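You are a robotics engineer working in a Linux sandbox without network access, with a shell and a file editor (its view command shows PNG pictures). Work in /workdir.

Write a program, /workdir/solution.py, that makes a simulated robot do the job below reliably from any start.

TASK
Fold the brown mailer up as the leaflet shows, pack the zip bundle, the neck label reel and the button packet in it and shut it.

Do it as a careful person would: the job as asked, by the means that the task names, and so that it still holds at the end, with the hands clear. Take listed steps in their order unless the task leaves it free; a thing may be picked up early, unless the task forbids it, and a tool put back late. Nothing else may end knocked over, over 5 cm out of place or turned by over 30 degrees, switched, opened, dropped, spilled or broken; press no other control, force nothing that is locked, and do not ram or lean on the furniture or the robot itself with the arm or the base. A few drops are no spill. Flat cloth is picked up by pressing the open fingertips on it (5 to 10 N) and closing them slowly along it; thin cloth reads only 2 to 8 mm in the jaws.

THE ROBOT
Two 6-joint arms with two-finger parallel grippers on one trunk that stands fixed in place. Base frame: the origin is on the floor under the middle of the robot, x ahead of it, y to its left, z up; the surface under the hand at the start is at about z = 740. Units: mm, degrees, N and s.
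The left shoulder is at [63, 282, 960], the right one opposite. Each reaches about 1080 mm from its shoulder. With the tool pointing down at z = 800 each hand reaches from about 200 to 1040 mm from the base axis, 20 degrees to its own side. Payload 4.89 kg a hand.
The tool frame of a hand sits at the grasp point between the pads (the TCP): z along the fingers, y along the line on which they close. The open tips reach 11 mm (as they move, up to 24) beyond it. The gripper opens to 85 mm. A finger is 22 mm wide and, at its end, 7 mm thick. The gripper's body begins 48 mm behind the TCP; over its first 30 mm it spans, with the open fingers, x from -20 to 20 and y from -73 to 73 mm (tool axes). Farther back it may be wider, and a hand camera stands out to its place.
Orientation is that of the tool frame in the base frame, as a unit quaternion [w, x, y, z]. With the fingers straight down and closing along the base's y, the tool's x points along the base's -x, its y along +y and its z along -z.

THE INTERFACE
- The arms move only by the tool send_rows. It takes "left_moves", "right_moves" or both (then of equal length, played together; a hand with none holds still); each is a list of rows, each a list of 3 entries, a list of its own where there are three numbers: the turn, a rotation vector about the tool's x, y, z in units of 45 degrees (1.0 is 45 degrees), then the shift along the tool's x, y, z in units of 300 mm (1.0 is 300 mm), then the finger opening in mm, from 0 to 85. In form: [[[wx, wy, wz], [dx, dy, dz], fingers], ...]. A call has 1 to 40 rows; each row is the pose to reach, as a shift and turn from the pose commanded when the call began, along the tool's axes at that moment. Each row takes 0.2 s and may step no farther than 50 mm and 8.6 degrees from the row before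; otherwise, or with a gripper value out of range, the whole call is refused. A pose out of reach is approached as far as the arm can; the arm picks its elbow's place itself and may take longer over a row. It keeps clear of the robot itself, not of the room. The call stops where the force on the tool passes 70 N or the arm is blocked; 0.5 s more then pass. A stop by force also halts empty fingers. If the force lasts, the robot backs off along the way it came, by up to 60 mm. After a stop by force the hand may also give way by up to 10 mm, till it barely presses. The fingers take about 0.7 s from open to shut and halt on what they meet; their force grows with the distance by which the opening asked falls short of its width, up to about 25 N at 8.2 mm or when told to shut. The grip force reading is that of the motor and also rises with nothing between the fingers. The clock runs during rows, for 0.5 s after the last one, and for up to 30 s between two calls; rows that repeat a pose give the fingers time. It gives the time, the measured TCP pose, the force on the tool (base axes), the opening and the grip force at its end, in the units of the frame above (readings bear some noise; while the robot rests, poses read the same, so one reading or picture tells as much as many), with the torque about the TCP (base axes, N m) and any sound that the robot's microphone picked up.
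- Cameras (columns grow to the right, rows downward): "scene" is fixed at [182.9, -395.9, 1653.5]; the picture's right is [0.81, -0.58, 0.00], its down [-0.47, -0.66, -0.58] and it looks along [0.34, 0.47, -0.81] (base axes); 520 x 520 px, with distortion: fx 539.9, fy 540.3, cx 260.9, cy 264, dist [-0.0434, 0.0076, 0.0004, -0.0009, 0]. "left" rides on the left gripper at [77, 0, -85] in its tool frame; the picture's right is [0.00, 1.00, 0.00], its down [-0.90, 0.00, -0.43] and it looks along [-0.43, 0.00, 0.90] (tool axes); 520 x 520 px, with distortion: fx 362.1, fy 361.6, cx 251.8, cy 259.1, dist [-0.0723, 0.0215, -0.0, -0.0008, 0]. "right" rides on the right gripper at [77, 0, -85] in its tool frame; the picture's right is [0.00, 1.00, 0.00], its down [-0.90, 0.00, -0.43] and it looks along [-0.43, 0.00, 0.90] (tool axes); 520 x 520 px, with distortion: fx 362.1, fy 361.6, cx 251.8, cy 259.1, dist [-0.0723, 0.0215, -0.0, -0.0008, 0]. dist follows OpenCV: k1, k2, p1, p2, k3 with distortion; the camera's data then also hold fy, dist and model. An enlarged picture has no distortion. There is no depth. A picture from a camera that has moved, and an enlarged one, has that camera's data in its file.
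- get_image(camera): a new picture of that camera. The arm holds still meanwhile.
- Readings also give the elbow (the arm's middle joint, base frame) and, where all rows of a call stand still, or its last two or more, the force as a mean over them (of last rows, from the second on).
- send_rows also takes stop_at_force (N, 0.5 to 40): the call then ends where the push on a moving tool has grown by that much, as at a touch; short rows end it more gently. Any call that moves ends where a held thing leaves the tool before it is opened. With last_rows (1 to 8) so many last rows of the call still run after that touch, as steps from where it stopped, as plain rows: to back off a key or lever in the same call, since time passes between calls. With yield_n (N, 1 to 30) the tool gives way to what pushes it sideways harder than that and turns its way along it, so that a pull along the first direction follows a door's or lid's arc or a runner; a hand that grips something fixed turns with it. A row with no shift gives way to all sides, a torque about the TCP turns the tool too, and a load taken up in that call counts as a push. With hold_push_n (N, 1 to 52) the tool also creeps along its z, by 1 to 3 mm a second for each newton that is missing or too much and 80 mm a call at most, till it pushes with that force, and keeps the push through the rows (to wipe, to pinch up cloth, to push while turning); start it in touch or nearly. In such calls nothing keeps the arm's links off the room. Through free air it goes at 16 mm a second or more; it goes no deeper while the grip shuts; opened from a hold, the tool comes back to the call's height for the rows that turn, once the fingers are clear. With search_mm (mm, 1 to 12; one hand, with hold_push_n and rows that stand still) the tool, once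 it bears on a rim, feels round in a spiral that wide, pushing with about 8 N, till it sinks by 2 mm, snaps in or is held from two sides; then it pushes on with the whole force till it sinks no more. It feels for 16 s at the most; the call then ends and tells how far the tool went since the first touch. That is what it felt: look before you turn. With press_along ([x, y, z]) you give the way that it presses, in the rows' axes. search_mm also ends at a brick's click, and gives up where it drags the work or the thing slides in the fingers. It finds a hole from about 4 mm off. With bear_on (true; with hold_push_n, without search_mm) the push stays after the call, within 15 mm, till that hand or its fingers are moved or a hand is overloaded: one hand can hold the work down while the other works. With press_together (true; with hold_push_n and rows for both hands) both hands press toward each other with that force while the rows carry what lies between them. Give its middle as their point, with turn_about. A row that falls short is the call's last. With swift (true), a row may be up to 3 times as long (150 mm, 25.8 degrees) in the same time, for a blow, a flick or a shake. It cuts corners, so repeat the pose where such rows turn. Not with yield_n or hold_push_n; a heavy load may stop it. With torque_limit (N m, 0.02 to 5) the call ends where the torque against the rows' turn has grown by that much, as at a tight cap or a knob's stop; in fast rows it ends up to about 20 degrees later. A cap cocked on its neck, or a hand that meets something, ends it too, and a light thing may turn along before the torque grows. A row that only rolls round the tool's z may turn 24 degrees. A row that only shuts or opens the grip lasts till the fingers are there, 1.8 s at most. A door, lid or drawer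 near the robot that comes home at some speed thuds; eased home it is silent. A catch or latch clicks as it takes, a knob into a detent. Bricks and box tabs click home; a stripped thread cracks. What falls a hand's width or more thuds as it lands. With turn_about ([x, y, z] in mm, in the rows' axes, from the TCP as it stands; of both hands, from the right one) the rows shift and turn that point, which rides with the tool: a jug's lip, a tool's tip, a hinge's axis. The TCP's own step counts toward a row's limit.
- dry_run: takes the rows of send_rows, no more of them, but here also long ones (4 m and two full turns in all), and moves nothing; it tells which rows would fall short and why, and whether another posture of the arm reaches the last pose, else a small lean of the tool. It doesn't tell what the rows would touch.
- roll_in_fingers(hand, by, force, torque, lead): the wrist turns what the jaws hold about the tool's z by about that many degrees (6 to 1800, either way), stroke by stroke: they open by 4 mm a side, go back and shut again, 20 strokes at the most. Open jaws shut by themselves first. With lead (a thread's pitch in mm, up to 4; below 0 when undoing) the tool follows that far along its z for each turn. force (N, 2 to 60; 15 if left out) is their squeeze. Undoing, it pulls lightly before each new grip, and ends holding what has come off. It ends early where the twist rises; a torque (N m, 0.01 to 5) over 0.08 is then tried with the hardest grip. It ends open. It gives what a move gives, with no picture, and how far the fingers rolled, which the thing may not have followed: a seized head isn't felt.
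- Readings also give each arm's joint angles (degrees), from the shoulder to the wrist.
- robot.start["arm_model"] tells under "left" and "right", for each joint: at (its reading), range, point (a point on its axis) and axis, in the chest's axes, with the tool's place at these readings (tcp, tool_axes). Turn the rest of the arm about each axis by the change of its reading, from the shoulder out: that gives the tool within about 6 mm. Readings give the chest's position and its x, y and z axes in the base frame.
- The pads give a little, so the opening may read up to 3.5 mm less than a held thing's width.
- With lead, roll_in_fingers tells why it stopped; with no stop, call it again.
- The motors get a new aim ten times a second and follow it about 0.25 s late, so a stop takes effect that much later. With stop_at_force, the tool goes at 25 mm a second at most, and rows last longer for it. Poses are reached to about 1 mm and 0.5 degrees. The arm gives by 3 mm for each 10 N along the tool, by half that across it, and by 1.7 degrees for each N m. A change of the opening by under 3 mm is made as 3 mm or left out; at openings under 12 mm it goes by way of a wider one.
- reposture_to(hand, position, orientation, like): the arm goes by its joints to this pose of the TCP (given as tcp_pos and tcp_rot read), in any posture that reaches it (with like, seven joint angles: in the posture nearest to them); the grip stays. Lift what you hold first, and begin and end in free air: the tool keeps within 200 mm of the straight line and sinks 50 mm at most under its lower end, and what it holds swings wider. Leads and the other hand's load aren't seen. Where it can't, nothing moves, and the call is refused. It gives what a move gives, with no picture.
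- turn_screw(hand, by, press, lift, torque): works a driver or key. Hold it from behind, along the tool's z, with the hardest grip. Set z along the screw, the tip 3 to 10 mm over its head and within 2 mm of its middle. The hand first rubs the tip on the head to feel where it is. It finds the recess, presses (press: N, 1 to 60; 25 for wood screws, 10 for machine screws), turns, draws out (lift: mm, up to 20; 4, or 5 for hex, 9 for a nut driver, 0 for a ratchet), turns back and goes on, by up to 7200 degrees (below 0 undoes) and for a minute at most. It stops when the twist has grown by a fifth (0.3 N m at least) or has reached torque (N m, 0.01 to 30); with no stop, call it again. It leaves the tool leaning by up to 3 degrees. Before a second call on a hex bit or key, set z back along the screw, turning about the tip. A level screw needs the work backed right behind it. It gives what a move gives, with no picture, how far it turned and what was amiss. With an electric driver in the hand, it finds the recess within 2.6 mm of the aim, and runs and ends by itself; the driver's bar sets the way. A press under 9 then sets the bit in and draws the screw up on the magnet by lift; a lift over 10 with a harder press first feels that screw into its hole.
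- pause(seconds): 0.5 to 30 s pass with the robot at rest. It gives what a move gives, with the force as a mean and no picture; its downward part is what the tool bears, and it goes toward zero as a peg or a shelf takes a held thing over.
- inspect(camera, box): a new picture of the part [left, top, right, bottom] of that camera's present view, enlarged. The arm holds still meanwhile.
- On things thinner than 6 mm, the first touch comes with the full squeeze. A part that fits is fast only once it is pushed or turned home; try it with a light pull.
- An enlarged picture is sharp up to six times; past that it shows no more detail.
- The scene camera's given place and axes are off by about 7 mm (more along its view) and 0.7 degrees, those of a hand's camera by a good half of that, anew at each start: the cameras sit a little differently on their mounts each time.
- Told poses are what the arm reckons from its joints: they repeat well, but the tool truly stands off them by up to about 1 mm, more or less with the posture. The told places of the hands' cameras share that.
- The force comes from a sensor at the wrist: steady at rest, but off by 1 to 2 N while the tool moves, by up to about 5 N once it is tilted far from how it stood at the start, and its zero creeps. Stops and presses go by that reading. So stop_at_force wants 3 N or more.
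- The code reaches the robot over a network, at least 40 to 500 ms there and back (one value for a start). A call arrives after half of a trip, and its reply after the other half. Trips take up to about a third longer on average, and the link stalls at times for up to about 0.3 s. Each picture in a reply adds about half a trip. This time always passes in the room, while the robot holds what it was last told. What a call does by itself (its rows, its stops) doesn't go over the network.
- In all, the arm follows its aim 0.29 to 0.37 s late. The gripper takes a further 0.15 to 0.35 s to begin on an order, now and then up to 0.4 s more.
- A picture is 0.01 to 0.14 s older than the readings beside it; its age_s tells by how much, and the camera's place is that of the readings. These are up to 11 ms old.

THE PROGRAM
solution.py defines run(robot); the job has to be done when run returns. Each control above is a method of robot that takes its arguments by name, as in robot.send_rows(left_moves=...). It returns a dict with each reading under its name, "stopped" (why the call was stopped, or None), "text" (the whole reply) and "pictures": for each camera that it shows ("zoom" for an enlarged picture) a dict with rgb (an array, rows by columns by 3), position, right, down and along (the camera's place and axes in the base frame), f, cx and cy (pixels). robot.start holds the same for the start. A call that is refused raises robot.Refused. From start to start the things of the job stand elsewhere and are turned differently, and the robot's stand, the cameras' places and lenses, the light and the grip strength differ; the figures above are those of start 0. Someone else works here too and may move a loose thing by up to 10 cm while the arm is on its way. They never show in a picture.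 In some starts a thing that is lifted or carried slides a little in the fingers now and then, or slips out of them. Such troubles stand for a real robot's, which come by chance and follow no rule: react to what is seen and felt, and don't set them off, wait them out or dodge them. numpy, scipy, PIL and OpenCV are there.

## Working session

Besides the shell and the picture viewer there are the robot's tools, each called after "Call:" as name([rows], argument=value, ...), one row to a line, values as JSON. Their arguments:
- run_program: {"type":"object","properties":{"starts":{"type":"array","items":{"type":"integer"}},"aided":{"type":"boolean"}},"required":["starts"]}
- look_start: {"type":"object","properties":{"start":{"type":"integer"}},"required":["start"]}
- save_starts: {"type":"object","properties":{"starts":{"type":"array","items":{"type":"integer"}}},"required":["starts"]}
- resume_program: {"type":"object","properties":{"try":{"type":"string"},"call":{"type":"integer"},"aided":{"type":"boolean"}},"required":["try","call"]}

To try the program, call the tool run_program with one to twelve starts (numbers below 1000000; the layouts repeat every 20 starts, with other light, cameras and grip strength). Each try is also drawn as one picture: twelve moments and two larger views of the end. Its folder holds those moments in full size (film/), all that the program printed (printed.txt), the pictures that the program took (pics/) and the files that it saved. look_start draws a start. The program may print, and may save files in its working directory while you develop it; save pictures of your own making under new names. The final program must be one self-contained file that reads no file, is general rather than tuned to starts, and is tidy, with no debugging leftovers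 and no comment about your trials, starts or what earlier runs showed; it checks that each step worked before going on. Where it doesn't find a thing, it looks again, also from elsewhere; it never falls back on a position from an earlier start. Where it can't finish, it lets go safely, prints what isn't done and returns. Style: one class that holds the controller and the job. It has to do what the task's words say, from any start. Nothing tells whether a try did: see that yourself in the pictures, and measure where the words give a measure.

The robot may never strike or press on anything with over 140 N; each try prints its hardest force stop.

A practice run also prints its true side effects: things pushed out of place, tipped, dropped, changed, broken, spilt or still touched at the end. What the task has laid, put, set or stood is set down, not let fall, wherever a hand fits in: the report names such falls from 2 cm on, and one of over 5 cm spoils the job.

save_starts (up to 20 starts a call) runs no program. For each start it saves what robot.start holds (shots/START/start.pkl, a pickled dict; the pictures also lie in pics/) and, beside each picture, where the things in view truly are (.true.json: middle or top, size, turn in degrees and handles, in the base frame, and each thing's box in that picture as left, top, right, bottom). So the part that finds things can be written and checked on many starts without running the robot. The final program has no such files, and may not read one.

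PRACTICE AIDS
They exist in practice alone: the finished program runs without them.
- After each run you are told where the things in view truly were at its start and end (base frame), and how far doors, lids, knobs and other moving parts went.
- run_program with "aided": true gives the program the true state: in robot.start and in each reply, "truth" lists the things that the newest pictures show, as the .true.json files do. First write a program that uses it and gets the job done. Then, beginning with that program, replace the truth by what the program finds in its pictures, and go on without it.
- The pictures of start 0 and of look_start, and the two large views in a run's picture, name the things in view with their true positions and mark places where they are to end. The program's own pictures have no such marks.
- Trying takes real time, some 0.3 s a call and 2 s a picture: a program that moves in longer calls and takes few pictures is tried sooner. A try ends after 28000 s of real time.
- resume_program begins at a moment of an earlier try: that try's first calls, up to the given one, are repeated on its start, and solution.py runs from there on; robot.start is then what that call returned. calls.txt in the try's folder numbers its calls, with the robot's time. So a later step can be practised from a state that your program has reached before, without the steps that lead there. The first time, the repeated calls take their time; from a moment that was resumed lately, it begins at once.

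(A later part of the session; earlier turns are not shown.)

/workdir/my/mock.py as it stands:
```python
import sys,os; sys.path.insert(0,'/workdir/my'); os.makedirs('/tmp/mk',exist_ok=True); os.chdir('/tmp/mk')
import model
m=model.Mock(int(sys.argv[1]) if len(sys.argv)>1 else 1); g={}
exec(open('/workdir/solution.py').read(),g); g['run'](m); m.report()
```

```bash
cd /workdir; cat src/p3.py src/p4.py
```

```text
    # ------------------------------------------------------------------ handling the goods

    def in_mailer_frame(self, at):
        return (turn(Z, -self.box['heading']) @ (at[0] - self.box['x'], at[1] - self.box['y'], 0))[:2]

    def grasp_pose(self, name, at, camera_way):
        """The hand leans toward its camera, so as to clear the lid later; the zips are held near one end."""
        length, width = GOODS[name]
        zips = name == 'zip bundle'
        span, point = (width, (*at, 0) + 42 * camera_way) if zips else (length, np.array([*at, 0.0]))
        upward = Z * cos(17) + camera_way * sin(17)
        upward = unit(upward - V * max(0, (point[1] - 440) / 266 + upward[1]))
        axes = pointing(-upward, camera_way)
        height = 3 + 11 * abs(axes[2, 0]) + span / 2 * abs(axes[2, 1])
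        return point + (TABLE + height) * Z - finger_reach(span) * axes[:, 2], axes, span

    def pick(self, name):
        """Takes the item off the table with the hand on its side, after a close look at it."""
        if name not in self.goods:
            self.search_for(name)
        for _ in range(5):
            item = self.goods[name]
            side = 1 if item.at[1] > self.box['y'] else -1
            yaw = {'zip bundle': item.yaw, 'button packet': item.yaw + 90, 'neck label reel': 0}[name]
            way = turn(Z, yaw) @ U
            way *= np.sign(way @ ((-0.8, -0.6, 0) if side > 0 else (-1, -0.3, 0)))
            hover = np.array([min(item.at[0], 780), min(item.at[1], 440), TABLE + 170]), pointing(-Z, way), 85
            beside_lid = abs(item.at[1] - self.box['y']) < 260 and self.box.get('back', 0) > 30
            if beside_lid:
                hover = self.shifted(hover, z=130)
            self.move(side, [(np.r_[hover[0][:2], max(self.aim[side][0][2] - 60, hover[0][2])], *hover[1:]), hover], 230)
            if name not in self.note_goods([self.picture(side)]):
                self.search_for(name)
            elif np.linalg.norm(self.goods[name].at - item.at) < 12 and (
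                    name == 'neck label reel' or abs(wrapped(self.goods[name].yaw - item.yaw, 180)) < 8):
                break
        else:
            raise Setback(f'the {name} does not stay in one place')
        if name != 'neck label reel':
            way = turn(Z, wrapped(self.goods[name].yaw - item.yaw, 180)) @ way
        position, axes, span = self.grasp_pose(name, self.goods[name].at, way)
        self.move(side, [(position + 28 * Z, axes, span + 20)], 180)
        if self.touch(side, (position, axes, span + 20), 6, 25) > 4:
            raise Setback(f'the fingers came down on something beside the {name}')
        self.grip(side, span - 6)
        self.carried = SimpleNamespace(name=name, side=side, span=span, way=way, grasp=self.aim[side],
                                       at=self.goods[name].at)
        self.move(side, [self.shifted(self.aim[side], z=28)], 80)
        self.check_hold()

    def check_hold(self):
        held = self.carried
        if not held.span - 4.8 < self.opening(held.side) < held.span + 6:
            self.carried = None
            raise Setback(f'the {held.name} is not in the fingers')

    def carrying(self, at, way):
        """The pose that holds the carried item as it lay, with its middle at a place and the camera toward way."""
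        held = self.carried
        rotation = turn(Z, np.degrees(np.arctan2(np.cross(held.way, way)[2], held.way @ way)))
        position, axes, opening = held.grasp
        return (*at, 0) + rotation @ (position - (*held.at, 0)), rotation @ axes, opening

    def put_aside(self):
        """Sets the carried item down on a free place outside the room that the folding needs."""
        held = self.carried
        others = [item.at for name, item in self.goods.items() if name != held.name]
        places = [np.array([self.edge + ahead, held.side * aside]) for aside in (390, 490) for ahead in (170, 70, 270)]
        free = [at for at in places if all(np.linalg.norm(at - other) > 95 for other in others)]
        at = min(free, key=lambda place: np.linalg.norm(place - held.at) + 3 * abs(place[1]))
        pose = self.carrying(at, -U)
        height = max(self.aim[held.side][0][2] - pose[0][2], 28)
        self.move(held.side, [self.shifted(pose, z=height), self.shifted(pose, z=12)], 150)
        self.check_hold()
        self.touch(held.side, self.shifted(pose, z=-1), 5, 20)
        self.carried = None
        self.grip(held.side, held.span + 16)
        self.move(held.side, [self.shifted(self.aim[held.side], z=130)], 200)
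        self.goods[held.name] = SimpleNamespace(at=at, yaw=90 if held.name == 'button packet' else 0)

    def in_the_way(self, name):
        """Whether the item lies where the mailer is to be folded, or where the blank passes on its way there."""
        item, (length, width) = self.goods[name], GOODS[name]
        way = np.array([cos(item.yaw), sin(item.yaw)])
        points = [item.at + way * share * (length - width) / 2 for share in (-1, 0, 1)]
        if min(abs(y) for _, y in points) < 315 + width / 2:
            return True
        start = np.array([self.box[key] for key in ('x', 'y', 'heading')])
        for pose in np.linspace(start, (self.edge + 95, 0, 0), 8):
            for x, y in points:
                u, v, _ = turn(Z, -pose[2]) @ (x - pose[0], y - pose[1], 0)
                if any(cv2.pointPolygonTest(np.float32(panel[3]), (u, v), True) > -width / 2 - 8
                       for panel in PANELS.values()):
                    return True
        return False

    def make_room(self):
        for name in GOODS:
            if name not in self.goods:
                self.search_for(name)
        for name in sorted(GOODS, key=lambda name: -abs(self.goods[name].at[1])):
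            if self.in_the_way(name):
                self.pick(name)
                self.put_aside()
        self.note_goods(self.look(reach=120))
        return not any(self.in_the_way(name) for name in GOODS)

    def is_packed(self, name):
        u, v = self.in_mailer_frame(self.goods[name].at)
        return abs(u) < 45 and abs(v) < 72

    def pack(self, name):
        """Carries the item low to the mailer, lifts it over the wall and sets it in as deep as the hand fits."""
        if self.is_packed(name):
            return True
        self.pick(name)
        held, side = self.carried, self.carried.side
        zips = name == 'zip bundle'

        def inside():
            u, v, z = SLOTS[name]
            if zips:
                return self.tip((u, v + side * 40, z), -Z, side * V, held.grasp[2], finger_reach(held.span) * Z)
            return self.tip((u, v, z), leaning(-17, 0), -U, held.grasp[2], finger_reach(held.span) * Z)

        goal, position = inside(), self.aim[side][0]
        aside = np.array([goal[0][0], self.box['y'] + side * 230, position[2]])
        level = self.carrying(held.at, turn(Z, self.box['heading']) @ (side * V if zips else -U))[1]
        self.move(side, [(aside, level, goal[2])], 150)
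        self.check_hold()
        self.look([-side], reach=120)
        self.move(-side, [self.shifted(self.aim[-side], v=-side * 110)], 230)
        goal = inside()
        above = self.shifted(goal, z=122 - SLOTS[name][2] if zips else 70)
        self.move(side, [(np.r_[aside[:2], above[0][2]], *above[1:]), above], 150)
        self.check_hold()
        self.move(side, [self.shifted(goal, z=45)], 80)
        if self.touch(side, goal, 5, 25) > 10:
            self.move(side, [above], 80)
            raise Setback(f'the {name} met something on its way in')
        self.carried = None
        self.grip(side, held.span + 6)
        self.move(side, [above], 100)
        self.move(side, [self.shifted(above, u=-30, v=side * 100, z=50)], 200)
        if name not in self.note_goods(self.look()):
            self.search_for(name)
        return self.is_packed(name)

    # ------------------------------------------------------------------ raising the front and back walls

    def bring_to_edge(self):
        """Slides the blank under the fingertips till its front wall stands out over the table's edge."""
        for _ in range(5):
            miss = np.array([self.edge + 95 - self.box['x'], -self.box['y'], -self.box['heading']])
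            if (np.abs(miss) < (12, 25, 7)).all():
                return True
            change = miss * (1.1, 1.1, 1.25)
            twist = turn(Z, -self.box['heading'] - change[2] / 2)
            start = self.tip((0, 0, 0), -Z, twist @ -U, 85)
            self.move_both({1: [self.shifted(start, z=100), self.shifted(start, z=12)],
                            -1: [(self.aim[-1][0] - 200 * V, *self.aim[-1][1:])]}, 230)
            self.touch(1, self.shifted(start, z=-6), 6)
            position, axes, _ = self.shifted(self.aim[1], z=-14)
            self.move(1, [(position, axes, 85)])
            self.move(1, [(position + (*change[:2], 0), turn(Z, change[2]) @ axes, 85)], 45, 15)
            self.move(1, [self.shifted(self.aim[1], z=60)])
            for key, step in zip(('x', 'y', 'heading'), miss * (0.95, 0.95, 0.85)):
                self.box[key] += step
            self.look(reach=80)
        return False

    def raise_front(self):
        """One hand holds the floor; the other lifts the front wall from below and creases it well past upright."""
        along = leaning(-28, 0)
        inward = np.sign(pointing(along, -V)[0, 1])

        def push(angle):
            if angle >= 74:
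                point, _ = outer_face('front', {'front': angle}, -113, -40)
                return self.tip(point, along, -V, 0, (0, 4.8 * inward, 23.8))
            point, _ = outer_face('front', {'front': angle}, -125, -40)
            return self.tip(point, along, -V, 0, (0, 11 * inward, 7.8))

        start = max(self.box.get('front', 0) - 10, 0)
        hold = self.tip((21, 0, 3), leaning(17, 17), V)
        self.move(-1, [self.shifted(push(start), u=-14, v=-60, z=170)], 230)
        self.press_down(1, hold, 45, [self.shifted(hold, z=110)])
        self.move(-1, [self.shifted(push(start), u=-14, z=80), self.shifted(push(start), u=-14)], 200)
        angles = (0, 5, 10, 15, 20, 30, 40, 50, 60, 70, 80, 90, 100, 110, 120, 131, 142)
        self.move(-1, [push(start)] + [push(angle) for angle in angles if angle > start], 55)
        self.wait(25 if start else 14)
        back = push(70)
        self.move(-1, [push(angle) for angle in (130, 119, 108, 97, 86, 75)] + [self.shifted(back, u=-15)], 100)
        self.move(-1, [self.shifted(back, u=-15, v=-150, z=120)], 230)
        self.stop_pressing(1, 100)
        self.box['front'] = 82
        self.look(unsure=['front'])
        return self.box['front'] > 76

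    def front_hold(self, angle, opening, frame, roll=0, about=0, lift=0, depth=30):
        """The left hand on the front wall standing at that angle, with the mailer rolled about the line v = about."""
        upward, rolled, axis = Z * sin(angle) - U * cos(angle), turn(U, -roll), V * about
        point = np.array([-54, 30, HALF_CARD + lift]) + upward * (71 - depth)
        return self.tip(rolled @ (point - axis) + axis, rolled @ -(upward * cos(15) + V * sin(15)), rolled @ V,
                        opening, 23.8 * Z, frame)

    def pinch(self, side, approach):
        self.move(side, approach, 200)
        if not 1.5 < self.grip(side, 0) < 9:
            raise Setback('the holding hand missed the wall')

    def pinch_front(self):
        angle = self.box['front']
        above = self.front_hold(angle, 36, self.box, depth=-12)
        self.pinch(1, [self.shifted(above, u=-45, v=70, z=110), self.shifted(above, u=-45, z=20), above,
                       self.front_hold(angle, 36, self.box)])

    def release_front(self, frame, angle):
        self.grip(1, 36)
        above = self.front_hold(angle, 36, frame, depth=-12)
        self.move(1, [above, self.shifted(above, u=-45, z=25)])

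    def work_place(self, heading=0.0):
        return {'x': float(np.clip(520, self.edge + 105, self.edge + 145)), 'y': 0.0, 'heading': heading}

    def lift_back(self):
        """Tilts the blank by its front wall to get a finger under the far end, and gives the back its first bend."""
        along = turn(Z, 10) @ leaning(0, -66)
        axes, front = pointing(along, V), self.box['front']

        def under(angle, sag=1):
            point, normal = outer_face('tuck flap', {'back': angle, 'lid': 9 * sag, 'tuck flap': 3 * sag}, 264, -78)
            point = point + normal * (11 * abs(axes[:, 0] @ normal) + 12 * abs(axes[:, 1] @ normal)) + along * 28
            return self.tip(np.maximum(point, (-np.inf, -np.inf, 14)), along, V)

        self.pinch_front()
        frame = self.work_place()
        self.box.update(frame)
        start = under(0, 0)
        self.move(1, [self.front_hold(front, 0, frame, lift=2)], 60, 20)
        self.move_both({1: [self.front_hold(front, 0, frame, roll=13, about=200)],
                        -1: [self.shifted(start, v=-45, z=120)]}, 230)
        self.move(-1, [self.shifted(start, v=-45), start])
        self.move(1, [self.front_hold(front, 0, frame)], 60, 15)
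        self.grip(1, 36)
        hold = self.tip((0, -10, 3), leaning(-8, 25), -U)
        self.press_down(1, hold, 45, [self.front_hold(front, 36, frame, depth=-30), self.shifted(hold, z=97)])
        self.move(-1, [under(angle) for angle in (6, 12, 20, 30, 40, 50, 60, 70, 80)], 100)
        self.move(-1, [under(angle, 0) for angle in (65, 50, 33, 24)] + [self.shifted(under(24, 0), v=-90)])
        self.stop_pressing(1, 100)
        self.box['back'] = 40
        self.look(unsure=['back'])
        return self.box['back'] > 22

    def raise_back(self):
        """With the left flap held down, a finger behind the lid creases the back wall well past upright."""
        def push(angle, bend=8):
            point, _ = outer_face('lid', {'back': angle, 'lid': bend}, 254 if angle <= 80 else 214, -60)
            point += (11, 0, -34 if angle <= 80 else 0)
            return self.tip(np.maximum(point, (-np.inf, -np.inf, 6)), leaning(0, -45), -U)

        start = min(self.box['back'] - 12, 60)
        hold = self.tip((0, 159, 3), leaning(0, 33), V, 85)
        self.press_down(1, hold, 45, [self.shifted(hold, v=40, z=170), self.shifted(hold, z=107)])
        first = push(start, 0)
        self.move(-1, [self.shifted(first, v=-130, z=150), self.shifted(first, v=-130), first], 200)
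        self.move(-1, [push(angle) for angle in (45, 60, 70, 80, 95, 110, 125, 139) if angle > start], 120)
        self.wait(14)
        self.move(-1, [push(angle, 0) for angle in (125, 110, 95, 80, 66)] + [self.shifted(push(66, 0), v=-150, z=30)])
        self.stop_pressing(1, 110, 30)
        self.box['back'] = 78
        self.look(unsure=['back'])
        return self.box['back'] > 68

    # ------------------------------------------------------------------ closing the sides

    def back_hold(self, angle, opening, frame, roll=0, about=0, lift=0, out=0):
        """The right hand, from the side, on the back wall and its ear; arguments as for the front hold."""
        upward, rolled, axis = U * cos(angle) + Z * sin(angle), turn(U, roll), -V * about
        along = V * cos(20) - upward * sin(20)
        point = np.array([54, -76, HALF_CARD + lift]) + upward * 42 - along * out
        return self.tip(rolled @ (point - axis) + axis, rolled @ along, rolled @ upward, opening, 23.8 * Z, frame)

    def squeeze(self, side, name, angles, u, radius, yaw=0, widest=85):
        """One finger turns an ear or a wing, while the other comes to lie behind the panel that it hangs on."""
        parent, (_, hinge), _, _ = PANELS[name]
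        along = np.array([sin(yaw) * sin(60), -side * cos(yaw) * sin(60), -cos(60)])
        axes = pointing(along, Z)
        finger = np.sign(-axes[0, 1] * u)
        point, normal = outer_face(name, angles, u, hinge + side * radius)
        corner = self.tip(outer_face(parent, angles, u, hinge + side * HALF_CARD)[0], -Z, -U, 0, np.zeros(3))[0]
        opening = 20
        for _ in range(4):
            position, turned, _ = self.against(point, normal, along, Z, opening, finger)
            opening = np.clip(opening / 2 + (position - corner) @ turned[:, 1] * finger + 0.5, 0, widest)
        return self.against(point, normal, along, Z, opening, finger)

    def fold_ear(self, side, wall):
        name, end = f'{HAND[side]} {wall} ear', 1 if wall == 'back' else -1

        def at(angle, yaw=0, widest=85, radius=40, standing=max(self.box[wall], 88)):
            return self.squeeze(side, name, {wall: standing, name: angle}, 82 * end, radius, yaw * (end > 0), widest)

        first = at(0, 0, 0, 36, self.box[wall] - 3)
        self.move(side, [self.shifted(first, 14 * end, side * 35, 10), self.shifted(first, u=14 * end)], 200)
        steps = ((0, 0, 0, 36), (20, 0, 0, 36), (40, 0, 25, 38), (60, 3, 45), (80, 6, 55), (100, 10), (115, 12),
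                 (130, 14), (148, 16, 85, 42))
        self.move(side, [at(*step) for step in steps], 60)
        self.wait(3)
        last = at(70, 5, 55)
        self.move(side, [at(120, 12), at(95, 10), last, self.shifted(last, v=side * 55, z=10)], 100)
        self.box[name] = 85

    def roll_wall(self, side, hold):
        """Raises the side flap, rolls its inner wall over the ears and pinches its tabs into the floor's slots."""
        outer, top, inner = (f'{HAND[side]} {part}' for part in ('outer', 'top', 'inner'))
        finger, u = -side, -12

        def under_end(angle, roll):
            point, _ = outer_face(inner, {outer: angle, top: roll / 2}, u, side * 240)
            position, axes, opening = self.tip(point, leaning(0, side * 40), -U, 0, (0, finger * 12, 1.8))
            return np.maximum(position, (-np.inf, -np.inf, TABLE + 23)), axes, opening

        def on_face(angle, roll, lean, radius, opening=None):
            point, normal = outer_face(inner, {outer: angle, top: roll / 2}, u, side * (171.2 + radius))
            along = leaning(0, side * lean)
            if opening is None:
                opening = 30
                for _ in range(4):
                    position, axes, _ = self.against(point, normal, along, -U, opening, finger)
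                    other = position + axes @ (0, -finger * opening / 2, finger_reach(opening))
                    opening += (95.2 - side * self.in_mailer_frame(other)[1]) / cos(lean)
            return self.against(point, normal, along, -U, opening, finger)

        def astride(opening, z):
            return self.tip((u, side * (95.2 - max(opening, 10) / 2), z), -Z, -U, opening)

        start = self.shifted(under_end(0, 0), v=-side * 12)
        self.move_both({-side: [hold(tilted=True)], side: [self.shifted(start, v=side * 42, z=60)]}, 200)
        self.move(side, [self.shifted(start, v=side * 42), start])
        self.move(-side, [hold()], 60, 15)
        self.move(side, [under_end(angle, 12) for angle in (12, 20, 30, 40)]
                  + [on_face(angle, 14, lean, 40, opening)
                     for angle, lean, opening in ((50, 40, 0), (65, 38, 15), (80, 30, 35), (90, 25, 50))], 90)
        self.move(side, [on_face(90, roll, 25, 40, 52) for roll in (30, 50, 70)] + [on_face(90, 90, 22, 36)], 60)
        for step in ((105, 16, 36), (120, 10, 38), (135, 5, 41), (150, 0, 48)):
            self.move(side, [on_face(90, *step)], 40)
        self.clicked = False
        self.move(side, [astride(44, 22)], 40)
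        for opening in (44, 34, 25, 17, 11, 0):
            self.move(side, [astride(opening, 8)] * 2, 40)
        closed = self.opening(side)
        self.grip(side, 26)
        self.move(side, [astride(10, 8)[:2] + (26,), self.shifted(astride(10, 92), opening=26)], 100)
        self.grip(side, 0)
        self.move(side, [astride(0, 82)], 60)
        for force in (15, 20):
            self.touch(side, self.shifted(astride(0, 60), v=-side), force)
        self.move(side, [self.shifted(self.aim[side], z=45)], 100)
        self.move(side, [self.shifted(self.aim[side], -25, side * 60, 30)])
        self.box.update({outer: 90, top: 90, 'front': 90, 'back': 90,
                         HAND[side] + ' front ear': 90, HAND[side] + ' back ear': 90})
        return self.clicked and closed < 14

    def close_side(self, side):
        """The other hand holds a wall upright while this one turns both ears in and rolls the side wall over them."""
        frame = self.work_place()
        if side > 0:
            angle = self.box['back']
            outside = self.back_hold(angle, 40, self.box, out=85)
            self.pinch(-1, [self.shifted(outside, z=110), outside, self.back_hold(angle, 40, self.box)])

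            def hold(tilted=False):
                if tilted:
                    return self.back_hold(80, 0, frame, roll=7, about=150, lift=8)
                return self.back_hold(87, 0, frame, lift=-2)

            self.move(-1, [self.back_hold(angle, 0, frame, lift=3), hold()], 60, 20)
            self.box.update(frame, back=87)
        else:
            self.pinch_front()

            def hold(tilted=False):
                if tilted:
                    return self.front_hold(90, 0, frame, roll=9, about=150)
                return self.front_hold(90, 0, frame, lift=-2)

            self.move(1, [self.front_hold(self.box['front'], 0, frame, lift=1), hold()], 60, 20)
            self.box.update(frame, front=90)
        self.look([side])
        self.move(side, [self.tip((60, side * 185, 150), leaning(0, side * 50), Z)], 230)
        for wall in ('back', 'front'):
            self.fold_ear(side, wall)
        self.move(side, [self.shifted(self.aim[side], v=side * 10, z=40)])
        latched = self.roll_wall(side, hold)
        if side > 0:
            self.grip(-1, 38)
            self.move(-1, [self.back_hold(88, 38, frame, out=95)])
        else:
            self.release_front(frame, 90)
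        self.look(unsure=[HAND[side] + ' outer'])
        return latched and self.box[HAND[side] + ' outer'] > 80

    # ------------------------------------------------------------------ shutting the lid

    def bend_flap(self):
        """Swings the mailer round a little, so that the right hand can take the tuck flap by its end and crease it."""
        def on_flap(angle, opening, out=0):
            rotation, offset = panel_frames({**self.box, 'tuck flap': angle})['tuck flap']
            along = V * cos(5) - rotation[:, 0] * sin(5)
            return self.tip(rotation @ (271.6, -56, 0) + offset - along * out, along, rotation[:, 0], opening, 23.8 * Z)

        self.pinch_front()
        frame = self.work_place(27)
        self.move(1, [self.front_hold(90, 0, frame)], 60, 20)
        self.box.update(frame)
        self.look([-1])
        start = self.box['tuck flap']
        self.pinch(-1, [self.shifted(on_flap(start, 40, 80), z=50), on_flap(start, 40, 60), on_flap(start, 40)])
        self.move(-1, [on_flap(angle, 0) for angle in (15, 30, 45, 60, 75, 90, 105, 114) if angle > start])
        self.wait(3)
        self.move(-1, [on_flap(angle, 0) for angle in (100, 85, 68)])
        self.grip(-1, 30)
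        self.move(-1, [on_flap(68, 30, 110)])
        self.move(-1, [self.tip((70, -190, 210), leaning(0, -60), Z, 30)])
        frame = self.work_place()
        self.move(1, [self.front_hold(90, 0, frame)], 60, 20)
        self.box.update(frame)
        self.box['tuck flap'] = 65
        self.release_front(frame, 90)
        self.look(unsure=['tuck flap'])
        return self.box['tuck flap'] > 52

    def hold_side_wall(self, side):
        """Presses the mailer down by the top of a side wall, clear of the lid's way."""
        hold = self.tip((0, side * 85.5, 77), leaning(0, side * 24), side * V, 70, (-11, 0, finger_reach(70)))
        self.press_down(side, hold, 25, [self.shifted(hold, -30, side * 110, 130), self.shifted(hold, 0, side * 45, 36)])

    def fold_wing(self, side):
        name = HAND[side] + ' wing'

        def at(angle, widest=85, lid=2):
            return self.squeeze(side, name, {'back': 88, 'lid': lid, name: angle}, 187, 48, 0, widest)

        self.hold_side_wall(-side)
        first = at(0, 0, -2)
        self.move(side, [self.shifted(first, 14, side * 45, 70), self.shifted(first, 14, side * 45, 10),
                         self.shifted(first, u=14)], 200)
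        steps = ((0, 0, 0), (15, 0, 8), (40, 25, 8), (60, 50, 6), (80, 60, 4), (100,), (115,), (130,), (145,), (158,))
        self.move(side, [at(*step) for step in steps], 60)
        self.wait(3)
        self.move(side, [at(130), at(100), at(75, 60), self.shifted(at(75, 60), v=side * 55, z=20)], 100)
        self.stop_pressing(-side, 30, 60)
        self.box[name] = 90
        self.look(unsure=[name])
        return self.box[name] > 80

    def shut(self):
        """Cages lid and tuck flap between the left fingers, leads the flap in behind the front wall, presses home."""
        def caged(lid, flap, radius, lean, slack=0):
            angles, along = {'back': 89, 'lid': lid, 'tuck flap': flap}, leaning(lean, 0)
            finger = np.sign(-pointing(along, V)[0, 1])
            point, normal = outer_face('tuck flap', angles, 229.6 + radius, 10)
            on_lid, lid_normal = outer_face('lid', angles, 180, 0)
            on_lid = self.tip(on_lid, -Z, -U, 0, np.zeros(3))[0]
            lid_normal, opening = turn(Z, self.box['heading']) @ lid_normal, 45
            for _ in range(4):
                position, axes, _ = self.against(point, normal, along, V, opening, finger)
                other = position + axes @ (0, -finger * opening / 2, finger_reach(opening))
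                gap = (on_lid - other) @ lid_normal / (-finger * axes[:, 1] @ lid_normal)
                opening = min(85, opening + gap + slack)
            return self.against(point, normal, along, V, opening, finger)

        def on_lid(lid, radius, opening, lean=0):
            along = leaning(lean, 0)
            point, normal = outer_face('lid', {'back': 89, 'lid': lid}, 125 + radius, 10)
            return self.against(point, normal, along, V, opening, np.sign(pointing(along, V)[0, 1]))

        self.hold_side_wall(-1)
        first = caged(0, 55, 40, 10, 12)
        self.move(1, [self.shifted(first, v=60, z=70), self.shifted(first, z=35), first], 200)
        steps = ((3, 70, 40, 10, 12), (5, 85, 40, 10, 12), (6, 100, 40, 10, 10), (7, 112, 40, 10, 8), (12, 114, 40, 8),
                 (20, 114, 40, 5), (30, 114, 38, 0), (38, 115, 36, -5), (46, 116, 35, -10), (52, 116, 35, -10),
                 (58, 116, 34, -10), (63, 113, 30, -10), (67, 110, 26, -10))
        for first_step in range(0, len(steps), 3):
            self.move(1, [caged(*step) for step in steps[first_step:first_step + 3]], 50)
        self.move(1, [on_lid(67, 62, 70, -8), on_lid(72, 66, 75, -5), on_lid(78, 70, 80), on_lid(84, 80, 80),
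                      on_lid(87, 88, 80)], 40)
        self.touch(1, on_lid(98, 88, 80), 15, 10)
        self.wait(3)
        self.move(1, [self.shifted(self.aim[1], z=70)], 50)
        self.stop_pressing(-1, 50, 40)
        self.box.update({'lid': 90, 'tuck flap': 90})
        self.look(unsure=['lid'])
        return self.box['lid'] > 84

    # ------------------------------------------------------------------ the job

    def attempt(self, step, *arguments):
        """Runs a step till its own check says that it has worked, three times at the most."""
        for _ in range(3):
            try:
                if step(*arguments):
                    return True
            except (Setback, self.robot.Refused) as trouble:
                print('Setback:', trouble)
                self.let_go()
                self.look(reach=120)
        return False

    def do_job(self):
        steps = [('making room', self.make_room),
                 ('bringing the blank to the edge', self.bring_to_edge),
                 ('raising the front wall', self.raise_front),
                 ('lifting the back wall', self.lift_back),
                 ('raising the back wall', self.raise_back),
                 ('closing the left side', self.close_side, 1),
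                 ('closing the right side', self.close_side, -1),
                 *((f'packing the {name}', self.pack, name) for name in SLOTS),
                 ('bending the tuck flap', self.bend_flap),
                 ('folding the right wing', self.fold_wing, -1),
                 ('folding the left wing', self.fold_wing, 1),
                 ('shutting the lid', self.shut)]
        try:
            self.survey()
            while steps and self.attempt(*steps[0][1:]):
                steps.pop(0)
        except (Setback, self.robot.Refused) as trouble:
            print('Giving up:', trouble)
        print('Not done: ' + ', '.join(step[0] for step in steps) if steps else 'The mailer is packed and shut.')


def run(robot):
    Packer(robot).do_job()
```

```bash
cd /workdir; cat src/dbg.py src/mock.py src/mk.sh src/off.py; cat my/model.py; ls runs | tail -30; nproc
```

```text
# ---------------- practice wrapper (not part of the final program)
import pickle, traceback
np.set_printoptions(suppress=True,precision=1,linewidth=250)
LOG=open('log.txt','w',buffering=1); _print=print
def print(*a): _print(*a,file=LOG)
TN={'front wall':'front','back wall':'back','lid':'lid','tuck flap':'tuck flap'}
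for _h in ('left','right'):
    TN.update({f'{_h} front ear':f'{_h} front ear',f'{_h} back ear':f'{_h} back ear',f'{_h} lid wing':f'{_h} wing',f'{_h} outer wall':f'{_h} outer',f'{_h} wall top':f'{_h} top',f'{_h} inner wall':f'{_h} inner'})
def short(k): return ''.join(w[0] for w in k.split()[:-1])+{'wing':'W','outer':'O','top':'T','inner':'I','lid':'Lid','flap':'F'}.get(k.split()[-1],k.split()[-1][0])
class Spy:
    def __init__(s,robot): s.r=robot; s.start=robot.start; s.Refused=robot.Refused; s.n=0; s.T={}; s.seen=[]; s.take(robot.start)
    def take(s,r):
        t=r.get('truth')
        if t:
            if isinstance(t,dict): t=t['things']
            s.seen=[]
            for x in t: k=x['name'].replace('brown mailer ',''); k=TN.get(k,k); s.T[k]=x; s.seen.append(k)
        return r
    def __getattr__(s,name):
        def f(**kw): s.n+=1; return s.take(getattr(s.r,name)(**kw))
        return f
class Debug(Packer):
    TRUTH=False; VERBOSE=(); HOLDER_PICS=False
    def __init__(s,robot): super().__init__(Spy(robot)); s.stage=''; s.looks=[]; s.pics=[]
    def true(s):
        T=s.robot.T
        if 'brown mailer' not in T: return None
        m=T['brown mailer']; st=dict(x=m['centre'][0],y=m['centre'][1],heading=wrapped(m['yaw']+90))
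        st.update({k:T[k]['now'] for k in s.robot.seen if 'now' in T[k]}); return st
    def angs(s,st): return ' '.join(f'{short(k)}={st[k]:.0f}' for k in PANELS if k in st and abs(st[k])>1.5)
    def tr(s):
        t=s.true()
        if not t: return ''
        m=s.robot.T['brown mailer']; return f"c{s.in_mailer_frame((t['x'],t['y']))} z{m['centre'][2]-740:.0f} h{t['heading']-s.box['heading']:.0f} "+s.angs(t)
    def send(s,rows,**o):
        r=super().send(rows,**o); M=turn(Z,-s.box['heading']); import sys
        f=sys._getframe(1)
        while f.f_code.co_name in ('move','move_both','grip','touch'): f=f.f_back
        print(f'  #{s.robot.n} {f.f_code.co_name}:{f.f_lineno}',*[f"|{HAND[h][0]} p{np.r_[s.in_mailer_frame(s.measured(h)[0]),s.measured(h)[0][2]-740].round()} e{M@(s.measured(h)[0]-s.aim[h][0])} F{(M@s.reading[HAND[h]+'_force']).round()} o{s.opening(h):.1f}" for h in rows],s.tr(),*([] if not r else ['STOP '+('touch' if 'changed by as' in r else r[:110])]),*re.findall(r'heard:.*',s.reading.get('text') or ''))
        return r
    def picture(s,side):
        v=super().picture(side); s.pics.append((s.robot.n,side)); s.seen_all=getattr(s,'seen_all',{}); s.seen_all.update(s.true() or {}); return v
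    def look(s,sides=HAND,unsure=(),reach=40):
        before=dict(s.box); s.seen_all={}; k=len(s.pics); err=None; s.last_look=None
        if s.TRUTH:
            s.stand_back(sides); views=[s.picture(h) for h in sides]
            if len(sides)==1: s.picture(-list(sides)[0])
            s.box={**before,**{k:v for k,v in s.seen_all.items() if 'inner' not in k}}
        else:
            try: views=super().look(sides,unsure,reach)
            except Setback as e: err=e
        t=dict(s.seen_all)
        s.looks.append(dict(stage=s.stage,before=before,after=dict(s.box),true=t,pics=s.pics[k:],sides=list(sides),unsure=list(unsure),reach=reach))
        pickle.dump(dict(looks=s.looks,tint=s.table_tint,mounting=s.mounting,edge=s.edge),open('looks.pkl','wb'))
        print(f'LOOK #{s.robot.n} {s.stage}',np.array([s.box[k] for k in ('x','y','heading')]),s.angs(s.box),s.last_look and '(%d %.2f)'%s.last_look,
              *([] if s.TRUTH or not t else ['ERR',np.array([s.box[k]-t[k] for k in ('x','y','heading')]),' '.join(f'{short(k)}{s.box[k]-t[k]:+.0f}' for k in PANELS if k in t and k in s.box and abs(s.box[k]-t[k])>3)]))
        if err: raise err
        return views
    def note_goods(s,views):
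        r=super().note_goods(views); print('GOODS',{k[:3]:(s.goods[k].at,round(s.goods[k].yaw),*([s.goods[k].at-s.robot.T[k]['centre'][:2]] if k in s.robot.T else [])) for k in r}); return r
    def attempt(s,step,*a):
        s.stage=step.__name__+''.join(f' {x}' for x in a)
        if hasattr(s.robot.r,'tag'): s.robot.r.tag=s.stage
        print(f"== {s.stage} t={s.reading['time']:.0f} call {s.robot.n} edge {s.edge}")
        pickle.dump({k:getattr(s,k) for k in ('box','goods','edge','mounting','table_tint','aim')},open(f'state_{s.robot.n:03d}.pkl','wb'))
        def once(*a):
            r=step(*a); print('RESULT',s.stage,r); return r
        return super().attempt(once,*a)
def run(robot):
    P=Debug(robot)
    if hasattr(robot,'attach'): robot.attach(P,globals())
    try: P.do_job()
    except Exception: print(traceback.format_exc()); _print('CRASH')
# kinematic check of solution.py; the world is taken to be as the program believes
import sys,os,json; sys.path.insert(0,'/workdir/my'); os.makedirs('/tmp/mk',exist_ok=True); os.chdir('/tmp/mk')
import model,numpy as np
from types import SimpleNamespace as NS
start=int(sys.argv[1]); EDGE=float(sys.argv[2]); CLEAR=len(sys.argv)>3
class M(model.Mock):
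    def attach(s,P,G):
        s.Pk=P; s.G=G; T={t['name']:t for t in s.truth}; s.truth=None; P.robot.T={}; s.hits={}
        def survey():
            axes=G['pointing'](G['leaning'](10,0),-G['U'])
            P.move_both({side:[(np.array([500,50+side*220,1130.]),axes,85)] for side in (1,-1)},230)
            m=T['brown mailer']; P.box=dict(x=m['centre'][0],y=m['centre'][1],heading=m['yaw']+90); P.edge=EDGE; P.stand_back((1,-1))
            P.goods={k:NS(at=np.array(T[k]['centre'][:2],float),yaw=T[k]['yaw']) for k in G['GOODS']}
        def look(sides=(1,-1),unsure=(),reach=40):
            P.stand_back(sides); P.box={**{k:0 for k in G['PANELS'] if 'inner' not in k},**P.box}
            if P.stage.startswith('pack') and not P.carried: k=P.stage[5:]; P.goods[k].at=np.array([P.box['x'],P.box['y']])
            return []
        P.survey=survey; P.look=look; P.picture=lambda s:None; P.note_goods=lambda v:set(G['GOODS'])
        P.opening=lambda side:(P.carried.span if P.carried and P.carried.side==side else max(3,s.g[G['HAND'][side]]))
        touch=P.touch
        def t2(side,pose,force,speed=12):
            f=sys._getframe(1).f_code.co_name; d={'press_down':11,'bring_to_edge':9,'roll_wall':12,'shut':10}.get(f,0)
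            touch(side,(pose[0]+[0,0,d],*pose[1:]),force,speed); P.clicked=True; return d
        P.touch=t2
    def note(s,kind,val,txt):
        f=sys._getframe(1)
        while f and f.f_code.co_name in ('note','send_rows','f','send','move','move_both','grip','touch','t2','stand_back','look','press_down','pinch'): f=f.f_back
        where=f'{f.f_code.co_name}:{f.f_lineno}'
        if kind=='chest':
            val=min(max(P[0]-160,P[2]-797)-r for a,b,r in model.capsules(txt,s.q[txt])[2:] for P in np.linspace(a,b,5))
        if kind=='wall':
            w=model.capsules(txt,s.q[txt]); val=635-max(max(a[1],b[1])+r for a,b,r in w); val+=30
        if kind=='gap':
            for h in s.q:
                p,R=s.P[h]; W=np.vstack(list(model.gpts(s.g[h],12).values()))@R.T+p
                W2=np.vstack([W]+[np.linspace(a,b,4)+[r,0,0] for a,b,r in model.capsules(h,s.q[h])[2:]]); m=(W2[:,1]>-260)&(W2[:,1]<400)&(W2[:,2]<1020)
                if m.any(): super().note('leaf',(EDGE+465+0.2*(W2[m,2]-740)-W2[m,0]).min(),h+' '+where)
                super().note('beam',np.maximum(W[:,0]-160,W[:,2]-797).min(),h+' '+where)
                if CLEAR and h in s.moving and p[2]<1060:
                    b=s.Pk.box; Mx=model.rot([0,0,1],-b['heading']); sh={'front':'front','back':'back','lid':'lid','tuck flap':'tuck'}
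                    for hh in ('left','right'): sh.update({f'{hh} front ear':hh[0]+'fe',f'{hh} back ear':hh[0]+'be',f'{hh} wing':hh[0]+'wing',f'{hh} outer':hh[0]+'o',f'{hh} top':hh[0]+'t'})
                    for k,(d,part) in model.clear(Mx@(p-[b['x'],b['y'],740]),Mx@R,s.g[h],{sh[k]:v for k,v in b.items() if k in sh},lim=9,step=4).items():
                        D=s.hits.setdefault((s.tag,where,h[0]),{})
                        if k not in D or d<D[k][0]: D[k]=(d,part)
        super().note(kind,val,txt+' '+where)
    def send_rows(s,**kw):
        s.moving=[h for h in s.q if h+'_moves' in kw]; r=super().send_rows(**kw); r['stopped']=None; return r
    def report(s):
        th={'jstep':-20,'ik':-0.5,'lim':10,'sing':0.3,'low':30,'chest':30,'gap':40,'wall':45,'leaf':25,'beam':20}
        for (tag,k),(v,t) in s.worst.items():
            if v<th[k]: print(f'{tag:22s}{k:6s}{v:7.1f} {t}')
        for k,D in s.hits.items(): print(*k,model.fmt(D))
        print('time',round(s.t),'calls',s.n)
m=M(start); g={}
exec(open('/workdir/solution.py').read(),g); g['run'](m); m.report()
os.system('grep -v "^  #\|^==\|True$" log.txt | tail -12')
#!/bin/bash
# mk.sh final | mk.sh [extra python lines]
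cd /workdir/src
if [ "$1" = final ]; then cat p0.py p1.py p2.py p2b.py p3.py p4.py > ../solution.py
else (cat p0.py p1.py p2.py p2b.py p3.py dbg.py; for l in "$@"; do echo "$l"; done) > ../solution.py; fi
# offline helpers
import json,cv2,numpy as np,glob,os
src=''.join(open('/workdir/src/'+f).read() for f in ('p0.py','p2.py')+(('p2b.py',) if os.path.exists('/workdir/src/p2b.py') else ()))
G={}; exec(src,G); globals().update({k:v for k,v in G.items() if not k.startswith('__')})
np.set_printoptions(suppress=True,precision=2,linewidth=200)
class Stub:
    def get_image(s,camera):
        c=json.load(open(s.f[:-4]+'.json')); c['rgb']=cv2.imread(s.f)[:,:,::-1]; return {'pictures':{camera:c}}
def new():
    P=Packer.__new__(Packer); P.robot=Stub(); P.table_tint={}; P.mounting={}; return P
def view(P,f):
    P.robot.f=f; v=P.picture(1 if 'left' in os.path.basename(f) else -1); v.f=f; return v
def rgb(v):
    c=json.load(open(v.f[:-4]+'.json')); im=cv2.undistort(cv2.imread(v.f),v.lens,np.array(c['dist'],float)); return np.clip(im*(225/np.percentile(im,98)),0,255).astype(np.uint8)
def overlay(P,v,st,k=1):
    im=cv2.resize(rgb(v),None,fx=k,fy=k,interpolation=cv2.INTER_CUBIC); cam=P.camera(v,st)
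    for n,(R,t) in placed_panels(st).items():
        px=P.project(cam,np.array([(a,b,1.4) for a,b in PANELS[n][3]])@R.T+t)
        cv2.polylines(im,[np.int32(np.clip((px+.5)*k-.5,-3000,3000)*8)],True,(255,60,0),1,cv2.LINE_AA,3)
    return im
def grid(ims,cols,k=1,fn='/workdir/my/m.png'):
    ims=list(ims)
    while len(ims)%cols: ims.append(np.zeros_like(ims[0]))
    im=np.vstack([np.hstack(ims[i:i+cols]) for i in range(0,len(ims),cols)])
    cv2.imwrite(fn,cv2.resize(im,None,fx=k,fy=k,interpolation=cv2.INTER_AREA))
# offline geometry: arms, gripper, box panels, mock robot
import numpy as np, pickle, cv2
from scipy.spatial.transform import Rotation as Rot
def rot(axis,deg):
    a=np.array(axis,float); return Rot.from_rotvec(a/np.linalg.norm(a)*np.radians(deg)).as_matrix()
START=pickle.load(open('/workdir/shots/1/start.pkl','rb'))
AM=START['arm_model']; CH=np.array([0,0,960.]); J=[0,1,3,4,5,6]
def fk(h,q):
    m=AM[h]; R=np.eye(3); t=np.zeros(3); pts=[]; ax=[]
    for k,j in enumerate(J):
        p=R@np.array(m['point'][j])+t; a=R@np.array(m['axis'][j]); pts.append(p+CH); ax.append(a)
        Rj=rot(a,q[k]-m['at'][j]); R=Rj@R; t=Rj@(t-p)+p
    return R@np.array(m['tcp'])+t+CH, R@np.array(m['tool_axes']).T, np.array(pts), np.array(ax)
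def ik(h,p,R,q):
    q=np.array(q,float)
    for it in range(60):
        p0,R0,pts,ax=fk(h,q); e=np.r_[p-p0,200*Rot.from_matrix(R@R0.T).as_rotvec()]
        if np.linalg.norm(e)<0.05: break
        Jm=np.r_[np.cross(ax,p0-pts).T,200*ax.T]
        d=np.degrees(np.linalg.solve(Jm.T@Jm+4*np.eye(6),Jm.T@e)); q+=d*min(1,15/np.abs(d).max())
    return q,np.linalg.norm(e)
def limits(h,q):
    r=np.array([AM[h]['range'][j] for j in J]); return np.minimum(q-r[:,0],r[:,1]-q)
def tipz(g): return 23.8-(56.75-np.sqrt(57**2-(g/2-5.3)**2))
def gboxes(g):
    t=tipz(g); B={}
    for s,n in ((1,'+'),(-1,'-')):
        y=lambda a,b:tuple(sorted((s*a,s*b)))
        B['pad'+n]=((-11,11),y(g/2,g/2+4.8),(t-37,t))
        B['fin'+n]=((-11,11),y(g/2+4.8,g/2+13),(t-40,t-6.5))
        B['fin2'+n]=((-14,14),y(g/2+4,g/2+24),(t-52,t-43))
        w=np.interp(g,[0,40,85],[46,59,75])
        B['link'+n]=((-14,14),y(g/2+8,(g/2+24+w)/2),(t-62,t-52))
        B['knu'+n]=((-17.5,17.5),y(g/4,w),(23.8-78,min(t-62,23.8-62)))
        B['knu2'+n]=((-17.5,17.5),y(0,np.interp(g,[0,40,85],[62,68,75])),(23.8-100,23.8-78))
    B['body']=((-20,20),(-45,45),(23.8-120,23.8-95))
    B['cyl']=((-35,35),(-35,35),(23.8-175,23.8-120))
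    B['plug']=((-55,-30),(-15,15),(23.8-145,23.8-108))
    B['cam']=((20,98),(-15,15),(23.8-140,23.8-108))
    return B
def boxpts(b,step=5):
    ax=[np.linspace(lo,hi,max(2,int((hi-lo)/step)+1)) for lo,hi in b]
    G=np.stack(np.meshgrid(*ax,indexing='ij'),-1); m=np.zeros(G.shape[:3],bool)
    m[[0,-1]]=m[:,[0,-1]]=m[:,:,[0,-1]]=True
    return G[m]
_c={}
def gpts(g,step=5):
    k=(round(g),step)
    if k not in _c: _c[k]={n:boxpts(b,step) for n,b in gboxes(k[0]).items()}
    return _c[k]
def capsules(h,q):
    p,R,pts,ax=fk(h,q); z=R[:,2]; a=ax[1]*(1 if h=='left' else -1)
    wc=p-z*242
    w2=pts[4]; w1=pts[3]
    return [(pts[1],pts[2]+a*0-a*131,60),(pts[2],pts[3],45),(w1+a*25,w2-a*0,42),(w2-(wc-w2)*0.25,wc,42),(wc-z*25,p-z*130,42)]
def segdist(P,a,b):
    d=b-a; f=np.clip((P-a)@d/(d@d),0,1); return np.linalg.norm(P-a-f[:,None]*d,axis=1)
def armgap(S):
    # S: {h:(q,g)}
    out=(1e9,'')
    G={};C={};F={}
    for h,(q,g) in S.items():
        p,R,_,_=fk(h,q); F[h]=(p,R,g); G[h]=np.vstack(list(gpts(g,12).values()))@R.T+p; C[h]=capsules(h,q)
    for h,o in (('left','right'),('right','left')):
        for i,(a,b,r) in enumerate(C[h]):
            d=segdist(G[o],a,b).min()-r
            if d<out[0]: out=(d,f'{h[0]}cap{i}-grip')
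            for j,(a2,b2,r2) in enumerate(C[o]):
                d=segdist(np.linspace(a2,b2,12),a,b).min()-r-r2
                if d<out[0]: out=(d,f'{h[0]}cap{i}-cap{j}')
    p,R,g=F['left']; L=(G['right']-p)@R
    for n,b in gboxes(g).items():
        b=np.array(b); d=np.linalg.norm(np.maximum(0,np.maximum(b[:,0]-L,L-b[:,1])),axis=1).min()
        if d<out[0]: out=(d,'l'+n+'-grip')
    return out
# ---- box: polygons in flat (u,v) coordinates, hinge (point, outward direction), parent
def mir(P): return P+[(u,-v) for u,v in P[::-1]]
PAN={'floor':(None,None,None,mir([(-54,93),(54,93)])),
 'front':('floor',(-54,0),(-1,0),mir([(-54,90),(-125,90)])),
 'back':('floor',(54,0),(1,0),mir([(54,90),(125,90)])),
 'lid':('back',(125,0),(1,0),mir([(125,82),(229.6,82)])),
 'tuck':('lid',(229.6,0),(1,0),mir([(229.6,78),(276,78),(290,72),(296,58)]))}
for s,n in ((1,'l'),(-1,'r')):
    f=lambda P:[(u,s*v) for u,v in P]
    ear=[(57,90),(123,90),(121.5,115),(107,140),(57,140)]
    PAN[n+'fe']=('front',(0,90*s),(0,s),f([(-u,v) for u,v in ear]))
    PAN[n+'be']=('back',(0,90*s),(0,s),f(ear))
    PAN[n+'wing']=('lid',(0,82*s),(0,s),f([(127,82),(223,82),(202,145),(172,145),(150,125),(135,102)]))
    PAN[n+'o']=('floor',(0,93.3*s),(0,s),f([(-56,93.3),(56,93.3),(56,164.2),(-56,164.2)]))
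    PAN[n+'t']=(n+'o',(0,164.2*s),(0,s),f([(-54,164.2),(54,164.2),(54,171.2),(-54,171.2)]))
    PAN[n+'i']=(n+'t',(0,171.2*s),(0,s),f([(-52,171.2),(52,171.2),(49,240),(-49,240)]))
def frames(A):
    F={'floor':(np.eye(3),np.array([0,0,1.4]))}
    for n,(par,hp,d,P) in PAN.items():
        if par is None: continue
        R0,t0=F[par]; a=A.get(n,A.get(n[0]+'t',0) if n[1:]=='i' else 0)
        Rj=rot(np.cross([*d,0],[0,0,1]),a); hp=np.array([*hp,0.])
        F[n]=(R0@Rj,R0@(hp-Rj@hp)+t0)
    return F
def polydist(Q,P):
    P=np.array(P,float); E=np.roll(P,-1,0)-P; d=np.full(len(Q),1e9); sg=[]
    for a,e in zip(P,E):
        f=np.clip((Q-a)@e/(e@e),0,1); d=np.minimum(d,np.linalg.norm(Q-a-f[:,None]*e,axis=1)); sg.append(e[0]*(Q-a)[:,1]-e[1]*(Q-a)[:,0])
    sg=np.array(sg); d[(sg>=0).all(0)|(sg<=0).all(0)]=0
    return d
def clear(p,R,g,A,lim=12,step=3):
    # pose in the mailer frame (z from the table); returns {panel:(gap,part)}
    out={}; F=frames(A); G=gpts(g,step); names=[n for n,x in G.items() for _ in x]; W=np.vstack(list(G.values()))@R.T+p
    i=W[:,2].argmin()
    if W[i,2]<lim: out['table']=(round(W[i,2],1),names[i])
    for n,(Rn,t) in F.items():
        L=(W-t)@Rn; m=np.nonzero(np.abs(L[:,2])<lim+2)[0]
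        if not len(m): continue
        d=np.hypot(polydist(L[m,:2],PAN[n][3]),L[m,2])-1.4; i=d.argmin()
        if d[i]<lim: out[n]=(round(d[i],1),names[m[i]])
    return out
def fmt(c): return ' '.join(f'{k}:{v[0]:.0f}{v[1]}' for k,v in c.items())
def draw(items,fn='/workdir/my/m.png',sz=330,views=((0,0),(90,0),(0,90)),scale=0.85,centre=(0,0,90)):
    # items: list of (A,[(p,R,g)..],label); views: azimuth, elevation
    rows=[]
    for az,el in views:
        row=[]
        V=np.array([[0,-1,0],[0,0,-1],[1,0,0.]])@rot([0,1,0],-el)@rot([0,0,1],-az)
        for A,H,lab in items:
            im=np.full((sz,sz,3),255,np.uint8); pr=lambda X:np.int32(((X-np.array(centre))@V.T)[:,:2]*scale+sz/2)
            for n,(Rn,t) in frames(A).items():
                cv2.polylines(im,[pr(np.c_[np.array(PAN[n][3]),np.zeros(len(PAN[n][3]))]@Rn.T+t)],True,(30,90,160),1,cv2.LINE_AA)
            for k,(p,R,g) in enumerate(H):
                for b in gboxes(g).values():
                    C=np.array([[x,y,z] for x in b[0] for y in b[1] for z in b[2]])@R.T+p
                    cv2.polylines(im,[cv2.convexHull(pr(C))],True,((200,0,0),(0,140,0))[k%2],1,cv2.LINE_AA)
            cv2.putText(im,lab,(3,12),0,0.42,(0,0,0),1); row.append(im)
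        rows.append(np.hstack(row))
    cv2.imwrite(fn,np.vstack(rows))
class Mock:
    class Refused(Exception): pass
    def __init__(s,start=1,verbose=True):
        import json,copy
        st=pickle.load(open(f'/workdir/shots/{start}/start.pkl','rb')); s.st=st
        s.truth=[t for c in ('left','right','scene') for t in json.load(open(f'/workdir/shots/{start}/pics/000_{c}.true.json'))['things']]
        s.q={h:np.array(st[h+'_joint angles'])[J] for h in ('left','right')}; s.g={h:85. for h in s.q}; s.t=0; s.n=0
        s.P={h:fk(h,s.q[h])[:2] for h in s.q}
        s.start={**st,**s.reply()}; s.tag=''; s.worst={}
    def reply(s,stopped=None):
        r={'time':s.t,'stopped':stopped,'text':'','truth':s.truth,'pictures':{}}
        for h in s.q:
            p,R=s.P[h]; q=Rot.from_matrix(R).as_quat()
            r.update({h+'_tcp_pos':list(p),h+'_tcp_rot':[q[3],*q[:3]],h+'_force':[0,0,0],h+'_moment':[0,0,0],h+'_opening':s.g[h],h+'_grip_force':0,h+'_joint angles':list(np.insert(s.q[h],2,0))})
        return r
    def note(s,kind,val,txt):
        k=(s.tag,kind)
        if k not in s.worst or val<s.worst[k][0]: s.worst[k]=(val,f'call {s.n} {txt}')
    def send_rows(s,left_moves=None,right_moves=None,**kw):
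        s.n+=1; M={h:m for h,m in (('left',left_moves),('right',right_moves)) if m is not None}; P0=dict(s.P)
        n=len(next(iter(M.values()))); assert 1<=n<=40 and all(len(m)==n for m in M.values())
        for i in range(n):
            dt=0.2
            for h,m in M.items():
                w,d,g=m[i]; p=P0[h][0]+P0[h][1]@np.array(d)*300; R=P0[h][1]@Rot.from_rotvec(np.array(w)*np.pi/4).as_matrix()
                step=np.linalg.norm(p-s.P[h][0]); assert step<=50.01 and 0<=g<=85
                rv=np.degrees(Rot.from_matrix(s.P[h][1].T@R).as_rotvec()); assert np.linalg.norm(rv)<=8.61 or (np.linalg.norm(rv[:2])<0.01 and abs(rv[2])<=24),rv
                if 'stop_at_force' in kw: dt=max(dt,step/25)
                q,e=ik(h,p,R,s.q[h]); l=limits(h,q)
                s.note('jstep',-np.abs(q-s.q[h]).max(),h); s.note('ik',-e,h); s.note('lim',l.min(),f'{h} j{l.argmin()}')
                s.note('sing',abs(np.sin(np.radians(q[4]))),h)
                s.note('low',min(min(a[2],b[2])-r for a,b,r in capsules(h,q)[2:])-740,h)
                s.note('wall',620-max(max(a[1],b[1])+r for a,b,r in capsules(h,q)),h)
                s.note('chest',min(min(a[0],b[0])-r for a,b,r in capsules(h,q)[2:])-150,h)
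                s.q[h]=q; s.P[h]=(p,R); s.g[h]=g
            s.t+=dt
            d,w=armgap({h:(s.q[h],s.g[h]) for h in s.q}); s.note('gap',d,w)
        s.t+=0.9
        return s.reply('stopped: the force changed' if 'stop_at_force' in kw else None)
    def pause(s,seconds): s.n+=1; s.t+=seconds+0.3; return s.reply()
    def get_image(s,camera): s.n+=1; s.t+=0.4; return {'pictures':{camera:s.st['pictures'][camera]},'truth':s.truth}
    def inspect(s,camera,box): s.n+=1; s.t+=0.4; return {'pictures':{'zoom':s.st['pictures'][camera]},'truth':s.truth}
    def report(s):
        th={'jstep':-20,'ik':-0.5,'lim':10,'sing':0.3,'low':30,'chest':40,'gap':40,'wall':40}
        for (tag,k),(v,t) in s.worst.items():
            if v<th[k]: print(f'{tag:14s}{k:6s}{v:7.1f} {t}')
        print('time',round(s.t),'calls',s.n)
002_start1
003_start1
004_start1
005_start1
006_start1
007_start1
008_start1
009_start1
010_start1
011_start1
012_start1
013_start1
014_start1
015_start1
016_start1
017_start1
018_start1
019_start1
020_start1
021_start1
022_start1
023_start1
024_start10
024_start13
024_start16
024_start3
2
```

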